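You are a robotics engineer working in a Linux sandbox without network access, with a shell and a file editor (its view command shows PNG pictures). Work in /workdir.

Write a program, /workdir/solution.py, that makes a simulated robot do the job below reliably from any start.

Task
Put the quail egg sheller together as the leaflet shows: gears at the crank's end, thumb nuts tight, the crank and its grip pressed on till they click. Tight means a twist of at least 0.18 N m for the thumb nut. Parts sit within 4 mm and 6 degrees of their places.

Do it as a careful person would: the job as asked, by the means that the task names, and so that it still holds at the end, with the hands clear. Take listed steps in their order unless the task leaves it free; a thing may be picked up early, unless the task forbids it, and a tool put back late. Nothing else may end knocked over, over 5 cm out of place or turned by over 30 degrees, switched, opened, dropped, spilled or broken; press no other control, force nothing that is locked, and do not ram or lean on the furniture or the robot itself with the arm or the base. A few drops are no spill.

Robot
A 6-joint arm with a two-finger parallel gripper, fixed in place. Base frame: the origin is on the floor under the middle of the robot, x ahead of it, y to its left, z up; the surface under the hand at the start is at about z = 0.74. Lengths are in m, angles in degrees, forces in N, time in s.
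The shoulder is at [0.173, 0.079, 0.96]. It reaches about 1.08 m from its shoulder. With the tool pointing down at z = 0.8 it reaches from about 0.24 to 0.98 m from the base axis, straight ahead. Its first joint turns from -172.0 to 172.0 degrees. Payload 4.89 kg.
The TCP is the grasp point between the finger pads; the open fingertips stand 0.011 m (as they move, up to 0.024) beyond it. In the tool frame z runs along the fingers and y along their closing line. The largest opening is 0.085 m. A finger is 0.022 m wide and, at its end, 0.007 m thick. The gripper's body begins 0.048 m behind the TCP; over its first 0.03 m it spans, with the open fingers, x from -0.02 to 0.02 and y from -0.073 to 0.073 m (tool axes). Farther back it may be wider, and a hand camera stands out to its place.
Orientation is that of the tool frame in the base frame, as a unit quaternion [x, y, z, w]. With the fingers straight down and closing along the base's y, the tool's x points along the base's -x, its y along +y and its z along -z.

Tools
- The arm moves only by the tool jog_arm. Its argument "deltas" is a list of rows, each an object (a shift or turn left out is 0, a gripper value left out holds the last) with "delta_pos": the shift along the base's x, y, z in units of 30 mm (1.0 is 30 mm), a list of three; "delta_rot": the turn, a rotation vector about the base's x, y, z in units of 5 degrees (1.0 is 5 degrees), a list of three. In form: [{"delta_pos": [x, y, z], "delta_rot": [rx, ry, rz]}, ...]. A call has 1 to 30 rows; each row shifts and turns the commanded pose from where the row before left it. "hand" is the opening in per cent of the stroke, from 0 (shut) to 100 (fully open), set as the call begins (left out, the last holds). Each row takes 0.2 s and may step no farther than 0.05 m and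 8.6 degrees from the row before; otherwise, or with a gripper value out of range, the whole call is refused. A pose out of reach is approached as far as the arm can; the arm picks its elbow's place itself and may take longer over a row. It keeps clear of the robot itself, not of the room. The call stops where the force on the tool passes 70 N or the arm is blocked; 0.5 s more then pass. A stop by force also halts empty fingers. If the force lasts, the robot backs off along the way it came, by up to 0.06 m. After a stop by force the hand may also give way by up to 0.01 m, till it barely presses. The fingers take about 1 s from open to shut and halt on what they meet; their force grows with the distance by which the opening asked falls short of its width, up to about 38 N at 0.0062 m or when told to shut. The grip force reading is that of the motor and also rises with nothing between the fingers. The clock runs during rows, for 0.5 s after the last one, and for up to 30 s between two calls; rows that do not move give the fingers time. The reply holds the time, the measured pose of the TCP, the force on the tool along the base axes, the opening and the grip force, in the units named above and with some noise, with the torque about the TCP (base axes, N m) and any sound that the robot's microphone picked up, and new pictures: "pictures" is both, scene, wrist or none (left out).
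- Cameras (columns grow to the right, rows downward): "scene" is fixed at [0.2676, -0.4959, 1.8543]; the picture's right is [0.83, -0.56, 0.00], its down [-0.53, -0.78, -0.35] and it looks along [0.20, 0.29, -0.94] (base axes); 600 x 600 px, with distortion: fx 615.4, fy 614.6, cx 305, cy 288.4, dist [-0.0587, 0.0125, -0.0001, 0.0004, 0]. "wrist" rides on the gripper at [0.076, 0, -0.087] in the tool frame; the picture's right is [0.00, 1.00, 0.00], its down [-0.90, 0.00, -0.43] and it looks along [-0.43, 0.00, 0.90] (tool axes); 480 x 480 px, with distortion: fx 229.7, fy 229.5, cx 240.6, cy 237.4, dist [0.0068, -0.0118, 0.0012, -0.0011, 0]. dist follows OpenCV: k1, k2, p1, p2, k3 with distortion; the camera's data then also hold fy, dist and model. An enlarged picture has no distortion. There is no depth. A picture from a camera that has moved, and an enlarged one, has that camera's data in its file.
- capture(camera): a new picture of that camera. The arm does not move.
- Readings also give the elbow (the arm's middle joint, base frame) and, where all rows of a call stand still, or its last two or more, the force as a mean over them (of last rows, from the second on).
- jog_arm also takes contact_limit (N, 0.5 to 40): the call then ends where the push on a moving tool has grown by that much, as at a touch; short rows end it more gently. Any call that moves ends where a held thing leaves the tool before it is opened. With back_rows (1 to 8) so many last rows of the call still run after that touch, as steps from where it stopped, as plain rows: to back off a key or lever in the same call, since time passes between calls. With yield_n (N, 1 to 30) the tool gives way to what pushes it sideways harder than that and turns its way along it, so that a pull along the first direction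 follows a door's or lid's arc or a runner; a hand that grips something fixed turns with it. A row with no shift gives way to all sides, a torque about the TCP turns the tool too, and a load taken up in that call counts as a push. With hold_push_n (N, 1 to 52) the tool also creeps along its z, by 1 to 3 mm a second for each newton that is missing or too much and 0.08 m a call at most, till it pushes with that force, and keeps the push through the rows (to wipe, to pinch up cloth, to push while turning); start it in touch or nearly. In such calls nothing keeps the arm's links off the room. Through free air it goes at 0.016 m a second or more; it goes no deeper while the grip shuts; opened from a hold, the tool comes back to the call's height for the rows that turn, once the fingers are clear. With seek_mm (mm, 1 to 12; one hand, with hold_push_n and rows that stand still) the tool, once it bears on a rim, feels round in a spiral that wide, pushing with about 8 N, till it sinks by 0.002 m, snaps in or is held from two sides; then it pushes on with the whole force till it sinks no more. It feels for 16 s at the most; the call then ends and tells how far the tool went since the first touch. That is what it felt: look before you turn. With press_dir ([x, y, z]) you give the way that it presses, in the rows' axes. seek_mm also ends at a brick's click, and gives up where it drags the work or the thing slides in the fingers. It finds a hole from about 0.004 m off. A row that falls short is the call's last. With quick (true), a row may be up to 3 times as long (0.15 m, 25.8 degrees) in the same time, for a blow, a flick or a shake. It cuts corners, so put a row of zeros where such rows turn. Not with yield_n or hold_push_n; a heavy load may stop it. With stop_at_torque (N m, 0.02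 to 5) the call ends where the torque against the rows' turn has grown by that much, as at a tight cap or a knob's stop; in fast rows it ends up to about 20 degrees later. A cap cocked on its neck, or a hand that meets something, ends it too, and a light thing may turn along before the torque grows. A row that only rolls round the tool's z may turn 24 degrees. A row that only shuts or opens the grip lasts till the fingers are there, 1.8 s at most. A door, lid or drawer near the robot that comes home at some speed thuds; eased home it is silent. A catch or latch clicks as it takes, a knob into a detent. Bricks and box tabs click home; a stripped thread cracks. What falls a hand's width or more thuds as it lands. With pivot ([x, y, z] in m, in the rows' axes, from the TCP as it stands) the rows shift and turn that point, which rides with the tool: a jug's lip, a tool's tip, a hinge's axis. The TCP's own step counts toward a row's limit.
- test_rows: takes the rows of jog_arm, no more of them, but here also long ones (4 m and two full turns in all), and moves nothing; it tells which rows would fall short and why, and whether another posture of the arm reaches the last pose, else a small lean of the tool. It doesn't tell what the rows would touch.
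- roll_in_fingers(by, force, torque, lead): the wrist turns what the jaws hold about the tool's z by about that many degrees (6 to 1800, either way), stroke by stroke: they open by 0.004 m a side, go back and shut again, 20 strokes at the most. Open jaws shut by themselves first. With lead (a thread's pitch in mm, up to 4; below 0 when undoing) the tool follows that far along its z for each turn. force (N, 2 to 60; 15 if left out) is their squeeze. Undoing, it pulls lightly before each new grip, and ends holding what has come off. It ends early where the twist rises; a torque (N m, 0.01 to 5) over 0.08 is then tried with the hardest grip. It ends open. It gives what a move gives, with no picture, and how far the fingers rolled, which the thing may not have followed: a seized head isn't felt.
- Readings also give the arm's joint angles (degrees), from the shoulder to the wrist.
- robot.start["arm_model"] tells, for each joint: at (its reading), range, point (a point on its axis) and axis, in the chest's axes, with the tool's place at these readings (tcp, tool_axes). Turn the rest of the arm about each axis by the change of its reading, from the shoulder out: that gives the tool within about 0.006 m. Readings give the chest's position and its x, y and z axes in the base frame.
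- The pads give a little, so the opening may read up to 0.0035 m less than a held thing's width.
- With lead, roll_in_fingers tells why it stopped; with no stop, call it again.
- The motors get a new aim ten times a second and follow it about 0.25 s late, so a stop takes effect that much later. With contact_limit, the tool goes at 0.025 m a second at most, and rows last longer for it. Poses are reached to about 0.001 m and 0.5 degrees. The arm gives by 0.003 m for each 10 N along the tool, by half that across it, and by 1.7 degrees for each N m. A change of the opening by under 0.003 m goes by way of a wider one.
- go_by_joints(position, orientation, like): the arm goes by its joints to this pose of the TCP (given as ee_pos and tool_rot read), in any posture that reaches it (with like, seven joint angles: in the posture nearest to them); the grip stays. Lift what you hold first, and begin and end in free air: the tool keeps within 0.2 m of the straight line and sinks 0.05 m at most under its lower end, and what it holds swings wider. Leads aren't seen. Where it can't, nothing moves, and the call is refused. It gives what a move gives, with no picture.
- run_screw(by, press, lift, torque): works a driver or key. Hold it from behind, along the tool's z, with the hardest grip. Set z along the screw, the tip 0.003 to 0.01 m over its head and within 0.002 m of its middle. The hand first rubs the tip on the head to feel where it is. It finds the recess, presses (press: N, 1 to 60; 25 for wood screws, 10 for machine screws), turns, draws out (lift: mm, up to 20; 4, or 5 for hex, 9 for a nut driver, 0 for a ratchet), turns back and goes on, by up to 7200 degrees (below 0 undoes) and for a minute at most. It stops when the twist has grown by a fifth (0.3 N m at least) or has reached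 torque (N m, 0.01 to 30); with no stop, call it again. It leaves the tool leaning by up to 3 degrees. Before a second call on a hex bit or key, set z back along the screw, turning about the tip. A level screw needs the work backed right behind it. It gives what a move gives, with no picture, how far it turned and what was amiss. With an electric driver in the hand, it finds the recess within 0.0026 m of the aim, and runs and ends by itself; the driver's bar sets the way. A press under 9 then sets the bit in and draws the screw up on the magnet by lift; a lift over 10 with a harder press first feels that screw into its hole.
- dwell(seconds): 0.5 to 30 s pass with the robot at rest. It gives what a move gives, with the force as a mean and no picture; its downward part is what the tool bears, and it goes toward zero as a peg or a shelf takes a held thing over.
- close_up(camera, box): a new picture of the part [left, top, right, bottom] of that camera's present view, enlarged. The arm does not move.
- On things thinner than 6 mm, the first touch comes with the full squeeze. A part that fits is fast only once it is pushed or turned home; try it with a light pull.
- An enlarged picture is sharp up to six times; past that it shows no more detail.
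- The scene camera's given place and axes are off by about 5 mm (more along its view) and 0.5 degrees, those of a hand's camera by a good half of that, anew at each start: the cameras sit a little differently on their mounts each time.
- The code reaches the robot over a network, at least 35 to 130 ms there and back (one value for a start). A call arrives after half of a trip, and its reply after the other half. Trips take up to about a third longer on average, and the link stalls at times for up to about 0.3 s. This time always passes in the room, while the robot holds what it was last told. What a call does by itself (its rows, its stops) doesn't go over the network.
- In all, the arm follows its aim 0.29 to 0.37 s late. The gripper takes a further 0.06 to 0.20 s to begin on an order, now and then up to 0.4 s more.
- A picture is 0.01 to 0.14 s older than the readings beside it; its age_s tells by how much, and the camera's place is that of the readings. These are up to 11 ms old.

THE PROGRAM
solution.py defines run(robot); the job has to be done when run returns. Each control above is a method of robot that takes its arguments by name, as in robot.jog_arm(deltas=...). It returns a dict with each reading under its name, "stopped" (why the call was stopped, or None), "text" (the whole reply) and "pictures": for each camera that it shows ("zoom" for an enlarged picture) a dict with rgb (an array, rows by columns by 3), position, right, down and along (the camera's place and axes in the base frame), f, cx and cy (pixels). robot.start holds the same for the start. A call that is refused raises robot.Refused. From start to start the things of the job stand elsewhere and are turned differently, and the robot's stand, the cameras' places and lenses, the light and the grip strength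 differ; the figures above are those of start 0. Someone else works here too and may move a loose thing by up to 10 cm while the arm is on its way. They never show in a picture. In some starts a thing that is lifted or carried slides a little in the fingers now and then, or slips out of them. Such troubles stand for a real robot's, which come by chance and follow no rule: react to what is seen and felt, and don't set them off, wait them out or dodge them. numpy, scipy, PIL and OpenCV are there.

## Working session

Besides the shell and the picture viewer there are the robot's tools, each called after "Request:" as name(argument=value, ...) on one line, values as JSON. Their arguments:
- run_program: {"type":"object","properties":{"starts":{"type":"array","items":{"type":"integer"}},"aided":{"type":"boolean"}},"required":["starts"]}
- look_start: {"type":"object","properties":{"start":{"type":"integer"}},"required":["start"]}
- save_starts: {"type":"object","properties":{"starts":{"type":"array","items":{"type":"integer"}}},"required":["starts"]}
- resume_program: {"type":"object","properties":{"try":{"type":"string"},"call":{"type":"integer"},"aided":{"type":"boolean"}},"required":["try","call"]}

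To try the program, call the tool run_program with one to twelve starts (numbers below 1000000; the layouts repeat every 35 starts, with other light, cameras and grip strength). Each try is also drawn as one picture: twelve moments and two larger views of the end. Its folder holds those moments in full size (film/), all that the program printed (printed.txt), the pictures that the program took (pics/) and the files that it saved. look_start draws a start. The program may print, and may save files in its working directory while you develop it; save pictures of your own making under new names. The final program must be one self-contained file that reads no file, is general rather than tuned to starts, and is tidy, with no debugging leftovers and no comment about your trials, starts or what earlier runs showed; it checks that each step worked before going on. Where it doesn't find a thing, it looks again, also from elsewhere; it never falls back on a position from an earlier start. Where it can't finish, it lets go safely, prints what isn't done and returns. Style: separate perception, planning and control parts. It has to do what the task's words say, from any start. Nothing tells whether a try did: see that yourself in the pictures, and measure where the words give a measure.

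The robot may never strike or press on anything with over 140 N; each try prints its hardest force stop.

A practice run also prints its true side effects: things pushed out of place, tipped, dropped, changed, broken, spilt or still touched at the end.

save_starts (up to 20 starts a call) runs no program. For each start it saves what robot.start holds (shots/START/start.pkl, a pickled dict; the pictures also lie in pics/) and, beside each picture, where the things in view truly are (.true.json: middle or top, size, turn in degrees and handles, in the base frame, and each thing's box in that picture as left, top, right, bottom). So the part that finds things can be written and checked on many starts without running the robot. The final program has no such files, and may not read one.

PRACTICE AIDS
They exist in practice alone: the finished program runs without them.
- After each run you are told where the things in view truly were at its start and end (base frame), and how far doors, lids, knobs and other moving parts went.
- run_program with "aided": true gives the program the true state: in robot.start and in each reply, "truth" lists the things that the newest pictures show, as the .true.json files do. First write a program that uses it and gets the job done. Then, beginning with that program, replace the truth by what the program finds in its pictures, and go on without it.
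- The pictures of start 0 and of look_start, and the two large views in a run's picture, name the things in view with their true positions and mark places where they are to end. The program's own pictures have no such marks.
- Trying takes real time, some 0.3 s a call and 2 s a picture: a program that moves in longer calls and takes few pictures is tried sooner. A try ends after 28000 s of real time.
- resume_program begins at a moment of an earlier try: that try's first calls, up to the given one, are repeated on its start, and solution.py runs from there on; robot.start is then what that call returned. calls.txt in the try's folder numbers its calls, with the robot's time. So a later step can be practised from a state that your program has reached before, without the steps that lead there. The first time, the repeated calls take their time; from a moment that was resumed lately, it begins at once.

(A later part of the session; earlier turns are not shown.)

```bash
cd /workdir; cat src/d_search.py
```

```text
# ==================================================================================================
# Perception: searching the table for a kind of thing
# ==================================================================================================

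EDGE_WAYS, CHART_TOP = 12, 122.0
ON_SHELLER = (15, 60, COVER_TOP - 2)    # heights at which a fallen part can come to lie in or on the sheller
OVERHEAD = Camera(from_axes(X, -Z, 3000 * Z), 1.0, (50, 50), (100, 100), Mount(), ())


class Stance:
    """A way for a thing to lie on level 0, with marks on its edges, on its skin and round it."""

    def __init__(self, shape, pose):
        self.pose = shift(*-apply(pose, shape.centre)[:2], -apply(pose, shape.corners)[:, 2].min()) @ pose
        points, tangents = outline(OVERHEAD, shape, self.pose, (), 300)
        marks = np.column_stack([apply(self.pose, points), tangents @ pose[:3, :3].T])
        marks = thinned(marks[(np.abs(marks[:, 5]) < 0.9) & (marks[:, 2] < CHART_TOP)], 30 + shape.radius / 2)
        self.edges, self.ways = marks[:, :3], heading(marks[:, 3:].T)
        points = apply(self.pose, shape.points)
        low = points[points[:, 2] < CHART_TOP]
        self.skin = low[:30]
        beyond = low + unit(low * (1, 1, 0)) * 12
        clear = cKDTree(points[:, :2]).query(beyond[:, :2])[0] > 8
        self.round = beyond[clear][:16]


@functools.lru_cache(maxsize=None)
def stances(kind, ups, tilts):
    """The stances of a kind for so many of its up directions, each tilted by these angles."""
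    found = {}
    for up, tilt, way in itertools.product(kind.ups[:ups], tilts, range(90, 450, 180 if kind.long else 90)):
        pose = turn(towards(way) * tilt) @ swing(up, Z)
        key = tuple(pose[2, :3].round(2)) if kind.axis is None else round(angle_between(pose[2, :3], kind.axis) / 3)
        found.setdefault(key, pose)
    return [Stance(kind.shape, pose) for pose in found.values()]


class Chart:
    """The colours and edges of some views, laid over a grid on the table at any height above it."""

    def __init__(self, views, low, high, table, cell, reach):
        self.table, self.cell, self.rise = table, cell, 5.0 if cell > 2 else 2.5
        self.rim = int((reach + 12) / cell) + 2
        self.corner = np.asarray(low, float) - self.rim * cell
        self.inner = ((np.asarray(high) - low) / cell).astype(int) + 1
        self.size = tuple(self.inner + 2 * self.rim)
        self.flats = [self._flatten(view) for view in views]
        self.layers = {}

    def _flatten(self, view):
        """A view's channels as they would lie on the table, the grid's corner there, and the eye."""
        eye, fine = view.pose[:3, 3], self.cell / 2
        box = np.array([self.corner, self.corner + np.array(self.size) * self.cell])
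        box = np.clip(np.r_[box, box + (box - eye[:2]) * 0.4], eye[:2] - 650, eye[:2] + 650)
        corner, size = box.min(0), (np.ptp(box, axis=0) / fine).astype(int) + 2
        lens = np.array([[view.f, 0, view.middle[0]], [0, view.f, view.middle[1]], [0, 0, 1]])
        grid = np.array([[fine, 0, corner[0]], [0, fine, corner[1]], [0, 0, self.table], [0, 0, 1]])
        blur = max(0.4 * fine * view.f / (eye[2] - self.table), 0.5)
        rgb, seen = (cv2.warpPerspective(image, lens @ inverse(view.pose)[:3] @ grid, tuple(size),
                                         flags=cv2.INTER_LINEAR | cv2.WARP_INVERSE_MAP)
                     for image in (cv2.GaussianBlur(view.rgb, (0, 0), blur), view.unscreened()))
        seen = cv2.erode(seen, np.ones((7, 7), np.uint8))

        def pooled(image):
            return cv2.GaussianBlur(image * seen, (0, 0), 1.2)[::2, ::2]

        tones = np.sqrt(rgb + np.float32(12)) * 22
        dx, dy = (cv2.Scharr(tones, -1, *order, scale=1 / 32) for order in ((1, 0), (0, 1)))
        xx, yy, xy = (pooled((a * b) @ np.ones(3, np.float32)) for a, b in ((dx, dx), (dy, dy), (dx, dy)))
        channels = {"seen": pooled(seen), "cos": (xx - yy) / (xx + yy + 60), "sin": 2 * xy / (xx + yy + 60)}
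        channels.update({colour: pooled(image) for colour, image in likeness(rgb, COLOURS).items()})
        return {name: (100 * image).astype(np.int16) for name, image in channels.items()}, corner, eye

    def layer(self, channel, level):
        """A channel in per cent: a colour's name, or the number of the way that an edge runs."""
        if (channel, level) not in self.layers:
            if len(self.layers) * np.prod(self.size) > 2.5e7:
                self.layers.clear()
            self.layers[channel, level] = self._draw(channel, level)
        return self.layers[channel, level]

    def _draw(self, channel, level):
        if not isinstance(channel, str):
            across = 2 * np.pi * channel / EDGE_WAYS + np.pi
            return cv2.addWeighted(self.layer("cos", level), np.cos(across),
                                   self.layer("sin", level), np.sin(across), 0)
        total = 0
        for channels, corner, eye in self.flats:
            grow = 1 / max(1 - level * self.rise / (eye[2] - self.table), 0.05)
            start = (eye[:2] + (self.corner - eye[:2]) * grow - corner) / self.cell
            total += cv2.warpAffine(channels[channel], np.column_stack([grow * np.eye(2), start]), self.size,
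                                    flags=cv2.INTER_LINEAR | cv2.WARP_INVERSE_MAP)
        return total if channel == "seen" else cv2.divide(total, self.layer("seen", level) + 30, scale=100)

    def _mean(self, channels, points):
        """For each place of the grid, the mean of these channels at these points round it."""
        total = np.zeros(self.inner[::-1], np.int16)
        cells = np.round(points / (self.cell, self.cell, self.rise)).astype(int) + (self.rim, self.rim, 0)
        columns, rows = self.inner.tolist()
        for channel, (x, y, level) in zip(channels, cells.tolist()):
            total += self.layer(channel, level)[y:y + rows, x:x + columns]
        return total * np.float32(0.01 / len(points))

    def guesses(self, kind, ups, tilts, heights, known=()):
        """Poses at which the chart looks like a thing of this kind, the likeliest first."""
        free = np.ones(self.inner[::-1], np.float32)
        for thing in known:
            cells = np.round((thing.points[:, :2] - self.corner) / self.cell).astype(np.int32) - self.rim
            cv2.fillConvexPoly(free, cv2.convexHull(cells), 0.4)
        found = []
        for height, stance in itertools.product(heights, stances(kind, ups, tilts)):
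            spins = kind.axis is None or abs(stance.pose[2, :3] @ kind.axis) < 0.999
            for yaw in np.arange(*kind.yaws, np.clip(130 * self.cell / kind.shape.radius, 2, 20)) if spins else [0]:
                place = shift(z=height) @ turn(Z * yaw)
                score = self._score(kind, stance, place, yaw) * free
                for _ in range(2 if spins else 6):
                    _, best, _, cell = cv2.minMaxLoc(score)
                    spot = self.corner + np.add(cell, self.rim) * self.cell
                    found.append((best, shift(*spot, self.table) @ place @ stance.pose))
                    cv2.circle(score, cell, int(15 / self.cell), 0, -1)
        return [pose for _, pose in sorted(found, key=lambda guess: -guess[0])]

    def _score(self, kind, stance, place, yaw):
        channels = np.round((stance.ways + yaw) / 180 * EDGE_WAYS).astype(int) % EDGE_WAYS
        score = self._mean(channels.tolist(), apply(place, stance.edges)) + 0.1
        for colour, share in kind.paint.items():
            painted = self._mean(itertools.repeat(colour), apply(place, stance.skin))
            score *= np.clip(painted / share, 0.2, 1)
            if colour in ("wood", "dark"):
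                score *= 1 - 0.8 * self._mean(itertools.repeat(colour), apply(place, stance.round))
        return score * (0.1 + self._mean(itertools.repeat("ground"), apply(place, stance.round)) ** 2)


def quality(views, kind, pose, screens=()):
    """How well, from 0 to 1, the edges and colours in the views bear out a thing at a pose."""
    points = apply(pose, kind.shape.points[:150])
    colours = [sample(view.rgb, view.project(points)[None])[0, view.shows(points, screens)] for view in views]
    colours = np.concatenate(colours)
    if len(colours) < 15:
        return 0.0
    painted = min([1.0] + [shares.mean() / kind.paint[colour]
                           for colour, shares in likeness(colours, kind.paint).items()])
    return support(views, kind.shape, pose, screens) * (0.3 + 0.7 * painted)


def screens_near(thing, things):
    return [other.triangles for other in things if other is not thing
            and length(other.centre - thing.centre) < other.kind.shape.radius + thing.kind.shape.radius + 40]


class Occupied:
    """The room that the known things take up."""

    def __init__(self, things):
        self.tree = cKDTree(np.concatenate([np.zeros((1, 3))] + [thing.points for thing in things]))

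    def clashes(self, kind, pose):
        points = apply(pose, kind.shape.points[:200])
        upper = points[points[:, 2] >= np.median(points[:, 2])]
        return np.isfinite(self.tree.query(upper, distance_upper_bound=3.0)[0]).mean() > 0.45


def ground(points, things, table):
    """The height of the table, a board or the leaflet's stand under each point."""
    heights = np.full(len(points), table)
    for thing in things:
        if thing.kind.bears or thing.kind.name == "leaflet":
            flat, corners = apply(inverse(thing.pose), points)[:, :2], thing.kind.shape.corners[:, :2]
            over = np.all((flat > corners.min(0) + 4) & (flat < corners.max(0) - 4), axis=1)
            heights[over] = table + (BOARD if thing.kind.bears else 1.7 * flat[over, 1] - 5)
    return heights


def credit(views, thing, known, table):
    """A thing's quality, less where it would sink into the ground or lie in an unusual way."""
    kind, points = thing.kind, thing.points
    sunk = max((ground(points, known, table) - points[:, 2]).max() - 2, 0)
    unusual = len(kind.ups) > 1 and angle_between(thing.pose[2, :3], kind.ups[0]) > 60
    likelihood = (0.8 if kind.long else 0.95) if unusual else 1.0
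    return quality(views, kind, thing.pose, screens_near(thing, known)) * max(1 - sunk / 20, 0) * likelihood


def unlike(kind, poses, distance, angle, count):
    """The first so many poses of which no two are both nearer and less turned than this."""
    kept = []
    for pose in poses:
        if len(kept) == count:
            break
        if not any(np.less(kind.apart(pose, other), (distance, angle)).all() for other in kept):
            kept.append(pose)
    return kept


def shortlist(kind, guesses, places, sides, variants):
    """For each of the likeliest places, the best guesses that differ much, and some that differ little."""
    chosen, near = [], min(kind.shape.radius, 25)
    centres = np.array([apply(pose, kind.shape.centre)[:2] for pose in guesses])
    left = np.ones(len(guesses), bool)
    for _ in range(places):
        here = left & (length(centres - centres[left.argmax()]) < near)
        left &= ~here
        poses = [guesses[index] for index in np.flatnonzero(here)[:400]]
        chosen += unlike(kind, poses, np.inf, 65, sides) + unlike(kind, poses, 5, 10, variants + 1)[1:]
    return chosen


def confirm(views, kind, guesses, known, table):
    """Fits the guesses to the views, and gives those that clash with nothing as things, the best first."""
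    occupied = Occupied([thing for thing in known if kind.level or not thing.kind.bears])
    doubt = LEVEL if kind.level else Doubt((8, 8, 4), (8, 8, 8))
    things = []
    for pose in guesses:
        thing = Thing(kind, pose)
        screens = screens_near(thing, known)
        showing = [view for view in views if view.contains(view.project(thing.points[:20])).mean() > 0.3]
        thing.pose = refine(showing, kind.shape, pose, screens, doubt, (3, 1.5, 0.5), 200)
        if showing and not occupied.clashes(kind, thing.pose):
            thing.quality = credit(showing, thing, known, table)
            things.append(thing)
    return sorted(things, key=lambda thing: -thing.quality)


def spot(chart, views, kind, known, wanted, thorough=False):
    """The likeliest things of a kind on a chart of the whole table, each at a place of its own."""
    if kind.bears:
        return spot_holder(chart, views, kind, known)
    guesses = [thing.pose @ hold for thing in known if thing.kind.name == kind.holder for hold in kind.holds]
    if thorough or not guesses:
        ups = len(kind.ups) if thorough or kind.shape.radius < 20 else 1
        taken = [thing for thing in known if kind.level or not thing.kind.bears]
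        charted = chart.guesses(kind, ups, (0,) if kind.long else (0, 18), kind.heights + ON_SHELLER * thorough, taken)
        guesses += shortlist(kind, charted, wanted + 2, 2 if kind.long else 3, 0)
    things = []
    for thing in confirm(views, kind, guesses, known, chart.table):
        if all(length(thing.centre - other.centre) > 18 for other in things):
            things.append(thing)
    return things


def spot_holder(chart, views, kind, known):
    """The likeliest poses of a board, whose parallel edges are easily taken for one another."""
    table, held = chart.table, next(other for other in KINDS.values() if other.holder == kind.name)

    def merit(holder):
        return holder.quality + 0.5 * max([thing.quality for thing in spot(chart, views, held, [holder], 1)], default=0)

    charted = chart.guesses(kind, 1, (0,), kind.heights, [thing for thing in known if thing.kind.level])
    things = []
    for thing in confirm(views, kind, shortlist(kind, charted, 8, 2, 1), known, table)[:3]:
        slides = [thing.pose @ shift(y=step) for step in range(-35, 36, 7)]
        things += confirm(views, kind, slides, known, table)[:1]
    return sorted(things, key=merit, reverse=True)


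def examine(views, thing, known, table, reach=20):
    """The thing as close views show it, however it lies within so far of where it is thought to be."""
    kind, centre = thing.kind, thing.centre[:2]
    chart = Chart(views, centre - reach, centre + reach, table, 2.5 if kind.long else 1.5, kind.shape.radius)
    foot = thing.points[:, 2].min() - table
    heights = (0, 5, 10) if not kind.long else kind.heights
    lost = reach > 20 and not kind.level
    if lost:
        heights = (*heights, *ON_SHELLER)
    elif foot > max(heights) + 6:
        heights = (*heights, foot - 5, foot)
    tilts = (0,) if kind.level else (0, 5) if kind.long else (0, 12, 24) if kind.axis is not None else (0, 14)
    charted = chart.guesses(kind, len(kind.ups), tilts, heights, [other for other in known if other.kind is kind and lost])
    guesses = shortlist(kind, charted, 3 if lost else 1, 4, 3) + [thing.pose]
    guesses += [other.pose @ hold for other in known if other.kind.name == kind.holder for hold in kind.holds
                if kind.apart(other.pose @ hold, thing.pose)[0] < 16]
    found = confirm(views, kind, guesses, known, table)
    if not found:
        return Thing(kind, thing.pose)
    end_for_end = turn((Z if kind.long else found[0].pose[:3, 0]) * 180, found[0].centre) @ found[0].pose
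    rivals = [rival for rival in found + confirm(views, kind, [end_for_end], known, table)
              if rival.quality >= 0.8 * found[0].quality]
    for rival in rivals:
        rival.pose = refine(views, kind.shape, rival.pose, screens_near(rival, known),
                            LEVEL if kind.level else Doubt(), (1, 0.5, 0.3))
        rival.quality = credit(views, rival, known, table)
    return settled(views, max(rivals, key=lambda rival: rival.quality), known, table)


def settled(views, thing, known, table):
    """The thing standing flat on the ground, if the views allow that; else the thing as it is."""
    up = max((Z, -Z, Y, -Y), key=lambda way: way @ thing.pose[2, :3])
    if thing.kind.axis is X or angle_between(thing.pose[2, :3], up) > 7:
        return thing
    flat = Thing(thing.kind, swing(thing.pose[:3, :3] @ up, Z, thing.centre) @ thing.pose)
    fall = flat.points[:, 2].min() - ground(flat.points, known, table).max()
    if abs(fall) > 4:
        return thing
    flat.pose = refine(views, flat.kind.shape, shift(z=-fall) @ flat.pose, screens_near(flat, known), LEVEL)
    flat.quality = credit(views, flat, known, table)
    return flat if flat.quality > (0.85 if flat.kind.long else 0.97) * thing.quality else thing


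def in_fingers(view, kind, pose, pinch):
    """A held thing as a view shows it: as it was grasped, unless it has plainly slid about the pinch."""
    edge_on = kind.thin and abs(pose[:3, 1] @ pinch[:3, 1]) > 0.9
    doubt = Doubt((1, 1, 0.05), (0.3, 0.02, 0.3), pinch) if edge_on else Doubt((1, 1, 0.2), (1, 0.2, 0.5), pinch)
    still = Thing(kind, refine([view], kind.shape, pose, (), doubt, (1, 0.5, 0.3), 500))
    doubt, slid = Doubt((4, 1, 4), (1, 5, 0.7) if kind.long else (2, 5, 4), pinch), []
    for x, z, pitch in () if edge_on else itertools.product((-6, 0, 6), (-6, 0, 6), (-7, 0, 7)):
        guess = pinch @ shift(x, 0, z) @ turn(Y * pitch) @ inverse(pinch) @ pose
        slid.append(Thing(kind, refine([view], kind.shape, guess, (), doubt, (2, 1, 0.5, 0.3))))
    return likeliest([view], still, slid, (), 0.06 if kind.long else 0.03)


def on_seat(views, kind, seat, left_at, screens):
    """A fitted part as the views show it: on its seat, unless it plainly lies otherwise."""
    seated = Thing(kind, refine(views, kind.shape, seat, screens, Doubt((1.5, 1.5, 0.3), (0.2, 0.2, 3)), (1, 0.5, 0.3), 500))
    others = [Thing(kind, refine(views, kind.shape, guess, screens, Doubt((3, 3, 4), (4, 4, 5))))
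              for guess in (left_at, shift(z=4) @ seat, shift(z=9) @ seat)]
    return likeliest(views, seated, others, screens, 0.07)


def likeliest(views, expected, others, screens, bonus):
    """The expected thing, unless the views bear out one of the others better by more than the bonus."""
    for thing in (expected, *others):
        thing.quality = quality(views, thing.kind, thing.pose, screens)
    return max([expected, *others], key=lambda thing: thing.quality + bonus * (thing is expected))
```

```bash
cd /workdir; ls runs | tail -30; ls runs/017_*33* | head; ls runs/017_*33*/pics | wc -l; cat dev/lib.py; cat dev/head.py; cat dev/tail.py; cat tmp/pr.sh tmp/ev.sh
```

```text
015_start21
015_start23
015_start25
015_start3
015_start34
015_start7
016_start10
016_start11
016_start12
016_start13
016_start14
016_start15
016_start18
016_start4
016_start5
016_start6
016_start8
016_start9
017_start15
017_start19
017_start22
017_start24
017_start26
017_start28
017_start29
017_start30
017_start31
017_start32
017_start33
017_start8
calls.txt
film
film.png
log.txt
pics
printed.txt
solution.py
v
1084
import glob,pickle,sys,os,json,time
for _f in sorted(glob.glob('/workdir/src/*.py')): exec(compile(open(_f).read(),_f,'exec'))
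np.set_printoptions(precision=2,suppress=True,linewidth=160)
def loadv(f,mount,screens=()):
    v=View(list(pickle.load(open(f,'rb'))['pictures'].values())[0],mount,screens); v.name=os.path.basename(f)[:-4]; return v
def draw(v,items,scale=1.0,crop=None,count=500):
    im=np.ascontiguousarray(v.rgb[:,:,::-1].astype(np.uint8)); o=np.zeros(2); s=scale
    if crop is not None:
        P=v.project(apply(items[0][1],items[0][0].corners)); c=(P.min(0)+P.max(0))/2; h=(P.max(0)-P.min(0)).max()*0.6+4; o=c-h; s=crop/(2*h); size=(crop,crop)
    else: size=(int(im.shape[1]*s),int(im.shape[0]*s))
    im=cv2.warpAffine(im,np.array([[s,0,-o[0]*s],[0,s,-o[1]*s]]),size,flags=cv2.INTER_CUBIC)
    for k,(sh,T) in enumerate(items):
        for p in (v.project(apply(T,outline(v,sh,T,(),count)[0]))-o)*s:
            x,y=int(round(p[0])),int(round(p[1]))
            if 0<=x<size[0] and 0<=y<size[1]: im[y,x]=(0,255,0)
    im=np.ascontiguousarray(im[::-1,::-1]); cv2.putText(im,getattr(v,'name',''),(3,14),0,0.45,(0,255,255),1)
    return im
def sheet(ims,W=1900,out='/workdir/tmp/m.png'):
    x=y=h=mx=0; C=np.zeros((6000,W,3),np.uint8)
    for im in ims:
        if x+im.shape[1]>W: x=0;y+=h+2;h=0
        C[y:y+im.shape[0],x:x+im.shape[1]]=im; x+=im.shape[1]+2; h=max(h,im.shape[0]); mx=max(mx,x)
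    cv2.imwrite(out,C[:y+h,:mx])
def pp(T): return f'{T[:3,3]} yaw {heading(T[:3,0]):.2f} z{T[:3,2]*57.3}'
def fitdims(build,params,free,groups,stages=(1,.5,.3,.3),crease=32,verbose=True,zprior=None):
    """joint fit of shared dims and one pose per group. groups: list of [views,T,doubt6]"""
    params=dict(params); n=len(free); T0=[g[1].copy() for g in groups]
    for sp in stages:
        tri=np.concatenate(build(**params)); sh=Shape(tri,crease=crease)
        dtri=[(np.concatenate(build(**{**params,k:params[k]+0.01}))-tri)/0.01 for k in free]
        E=np.concatenate([tri[:,[0,1]],tri[:,[1,2]],tri[:,[2,0]]]); dE=[np.concatenate([d[:,[0,1]],d[:,[1,2]],d[:,[2,0]]]) for d in dtri]
        TR=[traces_of(g[0],sh,g[1],(),sp,400) for g in groups]
        for t in sum(TR,[]):
            d=E[:,1]-E[:,0]; s=np.clip(np.einsum('pek,ek->pe',t.points[:,None]-E[:,0],d)/np.maximum((d*d).sum(1),1e-9),0,1)
            e=length(E[:,0]+s[...,None]*d-t.points[:,None]).argmin(1); s=s[np.arange(len(e)),e][:,None]
            t.D=np.array([q[e,0]*(1-s)+q[e,1]*s for q in dE]).reshape(len(free),len(e),3)
        for it in range(10):
            N=n+6*len(groups); H=np.eye(N)*1e-1; gr=np.zeros(N); W=[]
            for k,(g,traces) in enumerate(zip(groups,TR)):
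                idx=np.r_[0:n,n+6*k:n+6*k+6]; T=g[1]
                for t in traces:
                    r,w=t.match(T); J=t.slopes(T,T[:3,3])[:,:6]; J=np.c_[np.einsum('fpk,pk->pf',t.D,J[:,:3]@T[:3,:3]),J]; W.append(w); w=w/t.spread**2
                    H[np.ix_(idx,idx)]+=J.T@(J*w[:,None]); gr[idx]+=J.T@(w*r)
                pw=1/np.array(g[2],float)**2; dev=np.r_[T[:3,3]-T0[k][:3,3],rotation_vector(T@inverse(T0[k]))]; H[idx[n:],idx[n:]]+=pw; gr[idx[n:]]-=pw*dev
            x=np.linalg.solve(H,gr)
            for k,g in enumerate(groups): st=x[n+6*k:]; g[1]=shift(*st[:3])@turn(st[3:6],g[1][:3,3])@g[1]
            for k,dv in zip(free,x): params[k]+=dv
            for t in sum(TR,[]): t.points=t.points+np.einsum('f,fpk->pk',x[:n],t.D)
    if verbose: print('support',np.concatenate(W).mean().round(2),{k:round(float(params[k]),2) for k in free})
    return params
SETS=(35,36,37,38,49,51,52,53,56,58,60,68)
def loadset(s,mount=None,only=None):
    D=pickle.load(open(f'/workdir/data/v{s}.pkl','rb')); mount=mount or Mount(); out={}
    for n,d in D.items():
        if only and not any(o in n for o in only): continue
        p=dict(d['picture']); p['rgb']=cv2.imdecode(p['rgb'],1)
        v=View(p,mount,[apply(d['tool'],hand_triangles(d['gap']))]); v.name=f'{s}:{n}'; v.tool=d['tool']; out[n]=v
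    return out
def lv(run,n,mount=None):
    run=glob.glob(f'/workdir/runs/{run}')[0]
    d=pickle.load(open(f'{run}/v/{n}.pkl','rb'))
    if mount is None: mount=Mount(); mount.offset=d['mount']
    R=d['reported']; v=View(dict(rgb=cv2.imdecode(d['rgb'],1)[:,:,::-1].copy(),right=R[:3,0],along=R[:3,2],position=R[:3,3]/1000,f=d['f'],cx=d['middle'][0],cy=d['middle'][1]),mount,[s.astype(float) for s in d['screens']])
    v.name=f'{run.split("/")[-1][-3:]}:{n}'; v.d=d; return v
def lworld(v):
    w=World(); d=v.d['world']; w.table=d['table']
    for k,pose,q,seat,held in d['things']:
        t=Thing(KINDS[k],pose.copy(),q); w.things.append(t)
        if seat: w.seated[seat]=t
        if held: w.held=t; t.pose=v.d['tool']@v.d['hold']
    return w
import os; os.environ['OPENBLAS_NUM_THREADS']='1'
_MAXT=6; _MAXCLOCK=2000


# ---- development logging ----
import pickle,time,traceback,resource,re,sys
np.set_printoptions(precision=1,suppress=True,linewidth=200); cv2.setNumThreads(1)
_LOG=open('log.txt','w',buffering=1); _S={'clock':0,'call':0,'view':0,'truth':None,'depth':0}
os.makedirs('v',exist_ok=True)
_NAMES={'sheller frame':'frame','rubber roller':'roller','feed spiral':'spiral','shell pan':'pan','side pane':'pane','red sheller cover':'cover','white hopper':'hopper','hopper stopper':'stopper','blue egg catcher':'catcher','worm shaft':'shaft','thumb nut':'nut','crank':'crank','red crank grip':'grip'}
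_STD={'clock','ee_pos','tool_rot','contact_force','torque','finger_gap','gripper_force','joint angles','elbow','chest position','chest axes','mean force',"joints allow a turn about the tool's z of"}
class _Stop(BaseException): pass
def log(*a): _print(f"[{_S['call']} {_S['clock']:.0f}s cpu{time.process_time():.0f}]",*a,file=_LOG)
_print=print
def print(*a,**k):
    log('PRINT',*a)
    e=sys.exc_info()[1]
    if e is not None and not isinstance(e,Trouble): log('BUG',traceback.format_exc())
    if e is not None:
        _S['troubles']=_S.get('troubles',0)+1
        if _S['troubles']>_MAXT: raise _Stop()
def _pp(T): return f'{T[:3,3]} r{rotation_vector(T)}'
def _true(th):
    c=[t for t in _S['truth'] or [] if _NAMES.get(t['name'])==th.kind.name]
    if not c: return ''
    t=min(c,key=lambda t:length(np.array(t['centre'])*1000-th.centre)); return f" true-est {np.array(t['centre'])*1000-th.centre} tilt {t.get('tilt')} yaw {t.get('yaw')}"
def _th(t): return f'{t.kind.name} q{t.quality:.2f} c{t.centre} yaw {heading(t.pose[:3,0]):.1f} up{t.pose[2,:3]*57.3}'+_true(t)
def _short(t): return t.replace("the force on the tool changed by as much as was asked; the commanded pose now lies on the row's line, as far along as the tool got",'TOUCH').replace('stopped in row','row')
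class _Robot:
    def __init__(s,r): s.r=r; s.start=r.start; s.Refused=r.Refused
    def __getattr__(s,n):
        def f(**k):
            if _S['clock']>_MAXCLOCK: raise _Stop()
            r=getattr(s.r,n)(**k); _S['call']+=1; _S['clock']=r.get('clock',_S['clock'])
            if r.get('truth'): _S['truth']=r['truth']
            if n!='close_up':
                o={a:(round(b,2) if isinstance(b,float) else b) for a,b in k.items() if a!='deltas'}; d=np.sum([x.get('delta_pos',[0,0,0]) for x in k['deltas']],0)*30 if 'deltas' in k else ''
                extra=[l for l in r['text'].split('\n') if l.split(':')[0] not in _STD]
                log('  .',n[:4],len(k.get('deltas',())),d,o or '','->',np.array(r['ee_pos'])*1000,'F',np.array(r.get('mean force',r['contact_force'])),'T',r['torque'],f"gap {r['finger_gap']*1000:.1f} j{r['joint angles'][-1]}",_short(' | '.join(extra) or r['stopped'] or '')[:600])
            elif r.get('heard'): log('  . heard:',r['heard'])
            return r
        return f
def _wrap(cls,name,after=None,before=None):
    f=getattr(cls,name)
    def g(self,*a,**k):
        if before:
            b=before(self,*a,**k)
            if b: log(name,b)
        r=f(self,*a,**k)
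        if after: log(name,'=>',after(self,r,*a,**k))
        return r
    setattr(cls,name,g)
def _dump(w): return dict(table=w.table,things=[(t.kind.name,t.pose,t.quality,next((n for n,x in w.seated.items() if x is t),None),t is w.held) for t in w.things])
def _saveview(self,v,*a):
    _S['view']+=1; h=_S.get('hand')
    pickle.dump(dict(rgb=cv2.imencode('.jpg',v.rgb[:,:,::-1],[1,95,cv2.IMWRITE_JPEG_SAMPLING_FACTOR,cv2.IMWRITE_JPEG_SAMPLING_FACTOR_444])[1],reported=v.reported,f=v.f,middle=v.middle,screens=[s.astype('f4') for s in v.screens],mount=v.mount.offset,truth=_S['truth'],world=h and _dump(h.world),tool=h and h.arm.pose,hold=h and h.hold,gap=h and h.arm.gap,joints=h and h.arm.joints,call=_S['call']),open(f"v/{_S['view']}.pkl",'wb')); return f"view {_S['view']}"
_wrap(Eye,'take',_saveview)
_wrap(Hand,'__init__',lambda s,r,*a:_S.update(hand=s))
_wrap(Scout,'calibrate',lambda s,r,f,v:f'{r} {_th(f)} table {s.world.table:.1f} mount {_pp(s.hand.eye.mount.offset)}')
_wrap(Scout,'take_stock',lambda s,r,*a:'; '.join(f'{t.kind.name} {t.quality:.2f} {t.centre.round().astype(int)}' for t in s.world.things))
_wrap(Scout,'study',lambda s,r,t,*a,**k:f'{bool(r)} {_th(t)}')
_ex=examine
def examine(views,t,k,table,reach=20,*a):
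    r=_ex(views,t,k,table,reach,*a)
    if reach>20 or r.quality<SURE: log('examine',reach,_th(r))
    return r
_wrap(Scout,'track_sheller',lambda s,r,*a:f'moved {r and round(r,1)} {_th(s.world.frame)}')
def _ah(s,r,*a):
    h=s.world.held; k=h.kind; new=k.nearest_like(s.hold,_S['hold'])
    return f"{k.name} q{h.quality:.2f} change {apply(new,k.shape.centre)-apply(_S['hold'],k.shape.centre)} r{rotation_vector(new@inverse(_S['hold']))}"+_true(h)
_wrap(Hand,'look_at_held',_ah,lambda s:_S.update(hold=s.hold.copy()))
def _re(x): return f'{x.tool[:3,3]} lean{lean_and_yaw(x.tool)[0][:2]} yaw {lean_and_yaw(x.tool)[1]:.0f} open {x.opening:.0f} rise {x.rise} cost {x.cost:.1f}'
def _pair(s,r,*a,**k): return r and f'width {r[0].grasp.width} gcost {r[0].grasp.cost:.1f} '+' -> '.join(map(_re,r))
_wrap(Planner,'to_seat',_pair); _wrap(Planner,'to_free_place',_pair)
_wrap(Fitter,'do',None,lambda s,st:'======== '+st.name)
_wrap(Fitter,'inspect',None,lambda s,st:'======== inspect')
_wrap(Scout,'line_up',lambda s,r,st,*a:f"{r} seat change {_pp(inverse(_S['seat'])@st.seat(s.world))}",lambda s,st,*a:_S.update(seat=st.seat(s.world)))
_wrap(Hand,'lower',lambda s,r,tool,*a:f"{r} {s.world.held.kind.name} calls {_S['call']-_S['c0']} off {s.arm.pose[:3,3]-tool[:3,3]}",lambda s,tool,*a:_S.update(c0=_S['call']) or f'to {tool[:3,3]} {a}')
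_wrap(Hand,'put_down',None,lambda s,r:_re(r))
_wrap(Fitter,'sits',lambda s,r,st,t,*a:f'{r} {st.name} q{t.quality:.2f} off {_pp(inverse(st.seat(s.world))@t.pose)}'+_true(t))
_run=run
def run(robot):
    t=time.time()
    try: _run(_Robot(robot))
    except _Stop: log('PRINT dev stop')
    except Exception: log('BUG',traceback.format_exc())
    log(f'END cpu {time.process_time():.0f} wall {time.time()-t:.0f} MB {resource.getrusage(0).ru_maxrss//1000}')
#!/bin/bash
for d in /workdir/runs/$1_*; do echo "${d##*start}: $(grep 'PRINT\|END\|BUG' $d/log.txt | sed -e 's/^\[[0-9]* \([0-9]*\)s cpu[0-9]*\] /\1 /; s/PRINT //' | cut -c1-${2:-70} | awk '{k=$0; sub(/^[0-9]+ /,"",k); if(k==p){printf "+"} else {printf " | %s",$0}; p=k}')"; done
#!/bin/bash
# ev.sh run from to [width]: events only, with view numbers
awk -v a="$2" -v b="$3" '$0~a{f=1} f{print} f&&$0~b&&!($0~a){exit}' /workdir/runs/$1/log.txt | grep -v "\]   \. \|line_up\|lower to\|track_sheller => moved 0" | sed -e 's/^\[[0-9]* \([0-9]*\)s cpu[0-9]*\]/\1s/; s/  */ /g; s/\[ /[/g; s/ \]/]/g; s/ => / /' | awk '/take view/{v=$NF; next} {print "v"v, $0}' | cut -c1-${4:-150}
```

```bash
cd /workdir; cat src/a_geometry.py | sed -n 1,199p
```

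```text
"""Puts the quail egg sheller together in the order of its leaflet.

Lengths are in mm and angles in degrees.  A pose is a 4 x 4 matrix, in the robot's base frame
unless its name says otherwise.  The parts of the program, in order: geometry, the shapes of the
things, perception, planning, control, and the job itself.
"""
import contextlib
import functools
import itertools
from dataclasses import dataclass

import cv2
import numpy as np
from scipy import ndimage
from scipy.spatial import cKDTree
from scipy.spatial.transform import Rotation

# ==================================================================================================
# Geometry
# ==================================================================================================

X, Y, Z = np.eye(3)


def shift(x=0.0, y=0.0, z=0.0):
    pose = np.eye(4)
    pose[:3, 3] = x, y, z
    return pose


def turn(vector, about=(0.0, 0.0, 0.0)):
    """The turn by a rotation vector about a point."""
    pose = np.eye(4)
    pose[:3, :3] = cv2.Rodrigues(np.radians(np.asarray(vector, float)))[0]
    pose[:3, 3] = about - pose[:3, :3] @ about
    return pose


def from_axes(x, z, origin):
    """The pose with this z axis whose x axis comes nearest to the given one."""
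    z = unit(z)
    y = unit(np.cross(z, x))
    pose = np.eye(4)
    pose[:3] = np.column_stack([np.cross(y, z), y, z, origin])
    return pose


def inverse(pose):
    result = np.eye(4)
    result[:3, :3] = pose[:3, :3].T
    result[:3, 3] = -pose[:3, :3].T @ pose[:3, 3]
    return result


def apply(pose, points):
    return np.asarray(points, float) @ pose[:3, :3].T + pose[:3, 3]


def length(vectors):
    return np.linalg.norm(vectors, axis=-1)


def unit(vectors):
    vectors = np.asarray(vectors, float)
    return vectors / np.maximum(length(vectors), 1e-12)[..., None]


def rotation_vector(pose):
    return Rotation.from_matrix(pose[:3, :3]).as_rotvec(degrees=True)


def turned(pose, other):
    """The angle of the turn from one pose to another."""
    return np.degrees(np.arccos(np.clip(((pose[:3, :3] * other[:3, :3]).sum() - 1) / 2, -1.0, 1.0)))


def angle_between(a, b):
    return np.degrees(np.arccos(np.clip(unit(a) @ unit(b), -1.0, 1.0)))


def swing(a, b, about=(0.0, 0.0, 0.0)):
    """The least turn about a point that takes direction a to direction b."""
    axis = np.cross(a, b)
    if length(axis) < 1e-9:
        axis = max(np.cross(a, X), np.cross(a, Y), key=length)
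    return turn(unit(axis) * angle_between(a, b), about)


def heading(vector):
    return np.degrees(np.arctan2(vector[1], vector[0]))


def towards(angle):
    return np.array([np.cos(np.radians(angle)), np.sin(np.radians(angle)), 0.0])


def wrapped(angle):
    return (angle + 180.0) % 360.0 - 180.0


def blend(start, end, share):
    """The pose that lies the given share of the way from one pose to another."""
    pose = turn(rotation_vector(end @ inverse(start)) * share) @ start
    pose[:3, 3] = start[:3, 3] + (end[:3, 3] - start[:3, 3]) * share
    return pose


def thinned(items, count):
    """At most so many of the items, evenly picked."""
    return items[np.linspace(0, len(items) - 1, min(int(count), len(items))).round().astype(int)]


def cross2(a, b):
    return a[..., 0] * b[..., 1] - a[..., 1] * b[..., 0]


def skin(rings):
    """Triangles over a stack of closed anticlockwise rings, facing out where the stack rises."""
    rings = np.asarray(rings, float)
    a, d = rings[:-1], rings[1:]
    b, c = np.roll(a, -1, axis=1), np.roll(d, -1, axis=1)
    return np.concatenate([np.stack([a, b, c], 2), np.stack([a, c, d], 2)]).reshape(-1, 3, 3)


def lathe(profile, at=(0.0, 0.0), sides=32):
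    """A body of revolution about z from its (radius, height) profile."""
    angles = np.linspace(0, 2 * np.pi, sides, endpoint=False)
    circle = np.column_stack([np.cos(angles), np.sin(angles), 0 * angles])
    circle *= 1 + (np.pi / sides) ** 2 / 4
    return skin([circle * radius + (*at, height) for radius, height in profile])


def prism(outline, low, high):
    """An anticlockwise outline in x and y, drawn out along z."""
    outline = np.asarray(outline, float)
    left, ears = list(range(len(outline))), []
    while len(left) > 2:
        a, b, c = outline[left[:3]]
        rest = outline[left[3:]]
        covered = np.all([cross2(q - p, rest - p) >= 0 for p, q in ((a, b), (b, c), (c, a))], 0)
        if cross2(b - a, c - b) >= 0 and not covered.any():
            ears.append(left[:3])
            del left[1]
        else:
            left = left[1:] + left[:1]
    bottom, top = (np.column_stack([outline, np.full(len(outline), z)]) for z in (low, high))
    return np.concatenate([skin([bottom, top]), top[ears], bottom[ears][:, ::-1]])


def rectangle(x0, x1, y0, y1, radius=0.0):
    """An anticlockwise outline, with rounded corners if a radius is given."""
    centres = [(x1 - radius, y1 - radius), (x0 + radius, y1 - radius),
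               (x0 + radius, y0 + radius), (x1 - radius, y0 + radius)]
    steps = np.linspace(0, 90, 6) if radius else [0]
    return np.array([centre + radius * towards(90 * k + step)[:2]
                     for k, centre in enumerate(centres) for step in steps])


def block(x0, x1, y0, y1, z0, z1, radius=0.0):
    return prism(rectangle(x0, x1, y0, y1, radius), z0, z1)


def along_x(triangles):
    """Lays a body made along z along x, with its x and y becoming y and z."""
    return triangles[..., [2, 0, 1]]


class Shape:
    """A triangle mesh, with the edges that can show in a picture and points all over its skin."""

    def __init__(self, *bodies, crease=32.0):
        triangles = np.concatenate(bodies)
        normals = np.cross(triangles[:, 1] - triangles[:, 0], triangles[:, 2] - triangles[:, 0])
        real = length(normals) > 1e-6
        self.triangles, areas, normals = triangles[real], length(normals[real]) / 2, unit(normals[real])
        self.corners, index = np.unique(self.triangles.reshape(-1, 3).round(4), axis=0,
                                        return_inverse=True)
        faces = {}
        for face, (a, b, c) in enumerate(index.reshape(-1, 3)):
            for edge in ((a, b), (b, c), (c, a)):
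                faces.setdefault((min(edge), max(edge)), []).append(face)
        sides = normals[[(beside[0], beside[-1]) for beside in faces.values()]]
        bend = np.degrees(np.arccos(np.clip((sides[:, 0] * sides[:, 1]).sum(1), -1, 1)))
        bend[[len(beside) == 1 for beside in faces.values()]] = 180.0
        self.edges = self.corners[list(faces)][bend > 1]
        self.edge_sides = sides[bend > 1]
        self.sharp = bend[bend > 1] > crease
        self.open = bend[bend > 1] == 180.0
        self.centre = (self.corners.min(0) + self.corners.max(0)) / 2
        self.radius = length(self.corners - self.centre).max()
        self.points = self._spread(areas)

    def _spread(self, areas, spacing=3.0):
        random = np.random.default_rng(0)
        count = int(4 * areas.sum() / spacing ** 2)
        chosen = self.triangles[random.choice(len(areas), count, p=areas / areas.sum())]
        points = (random.dirichlet(np.ones(3), count)[..., None] * chosen).sum(1)
        points = np.concatenate([self.corners, points])
        return random.permutation(points[np.unique(points // spacing, axis=0, return_index=True)[1]])
```

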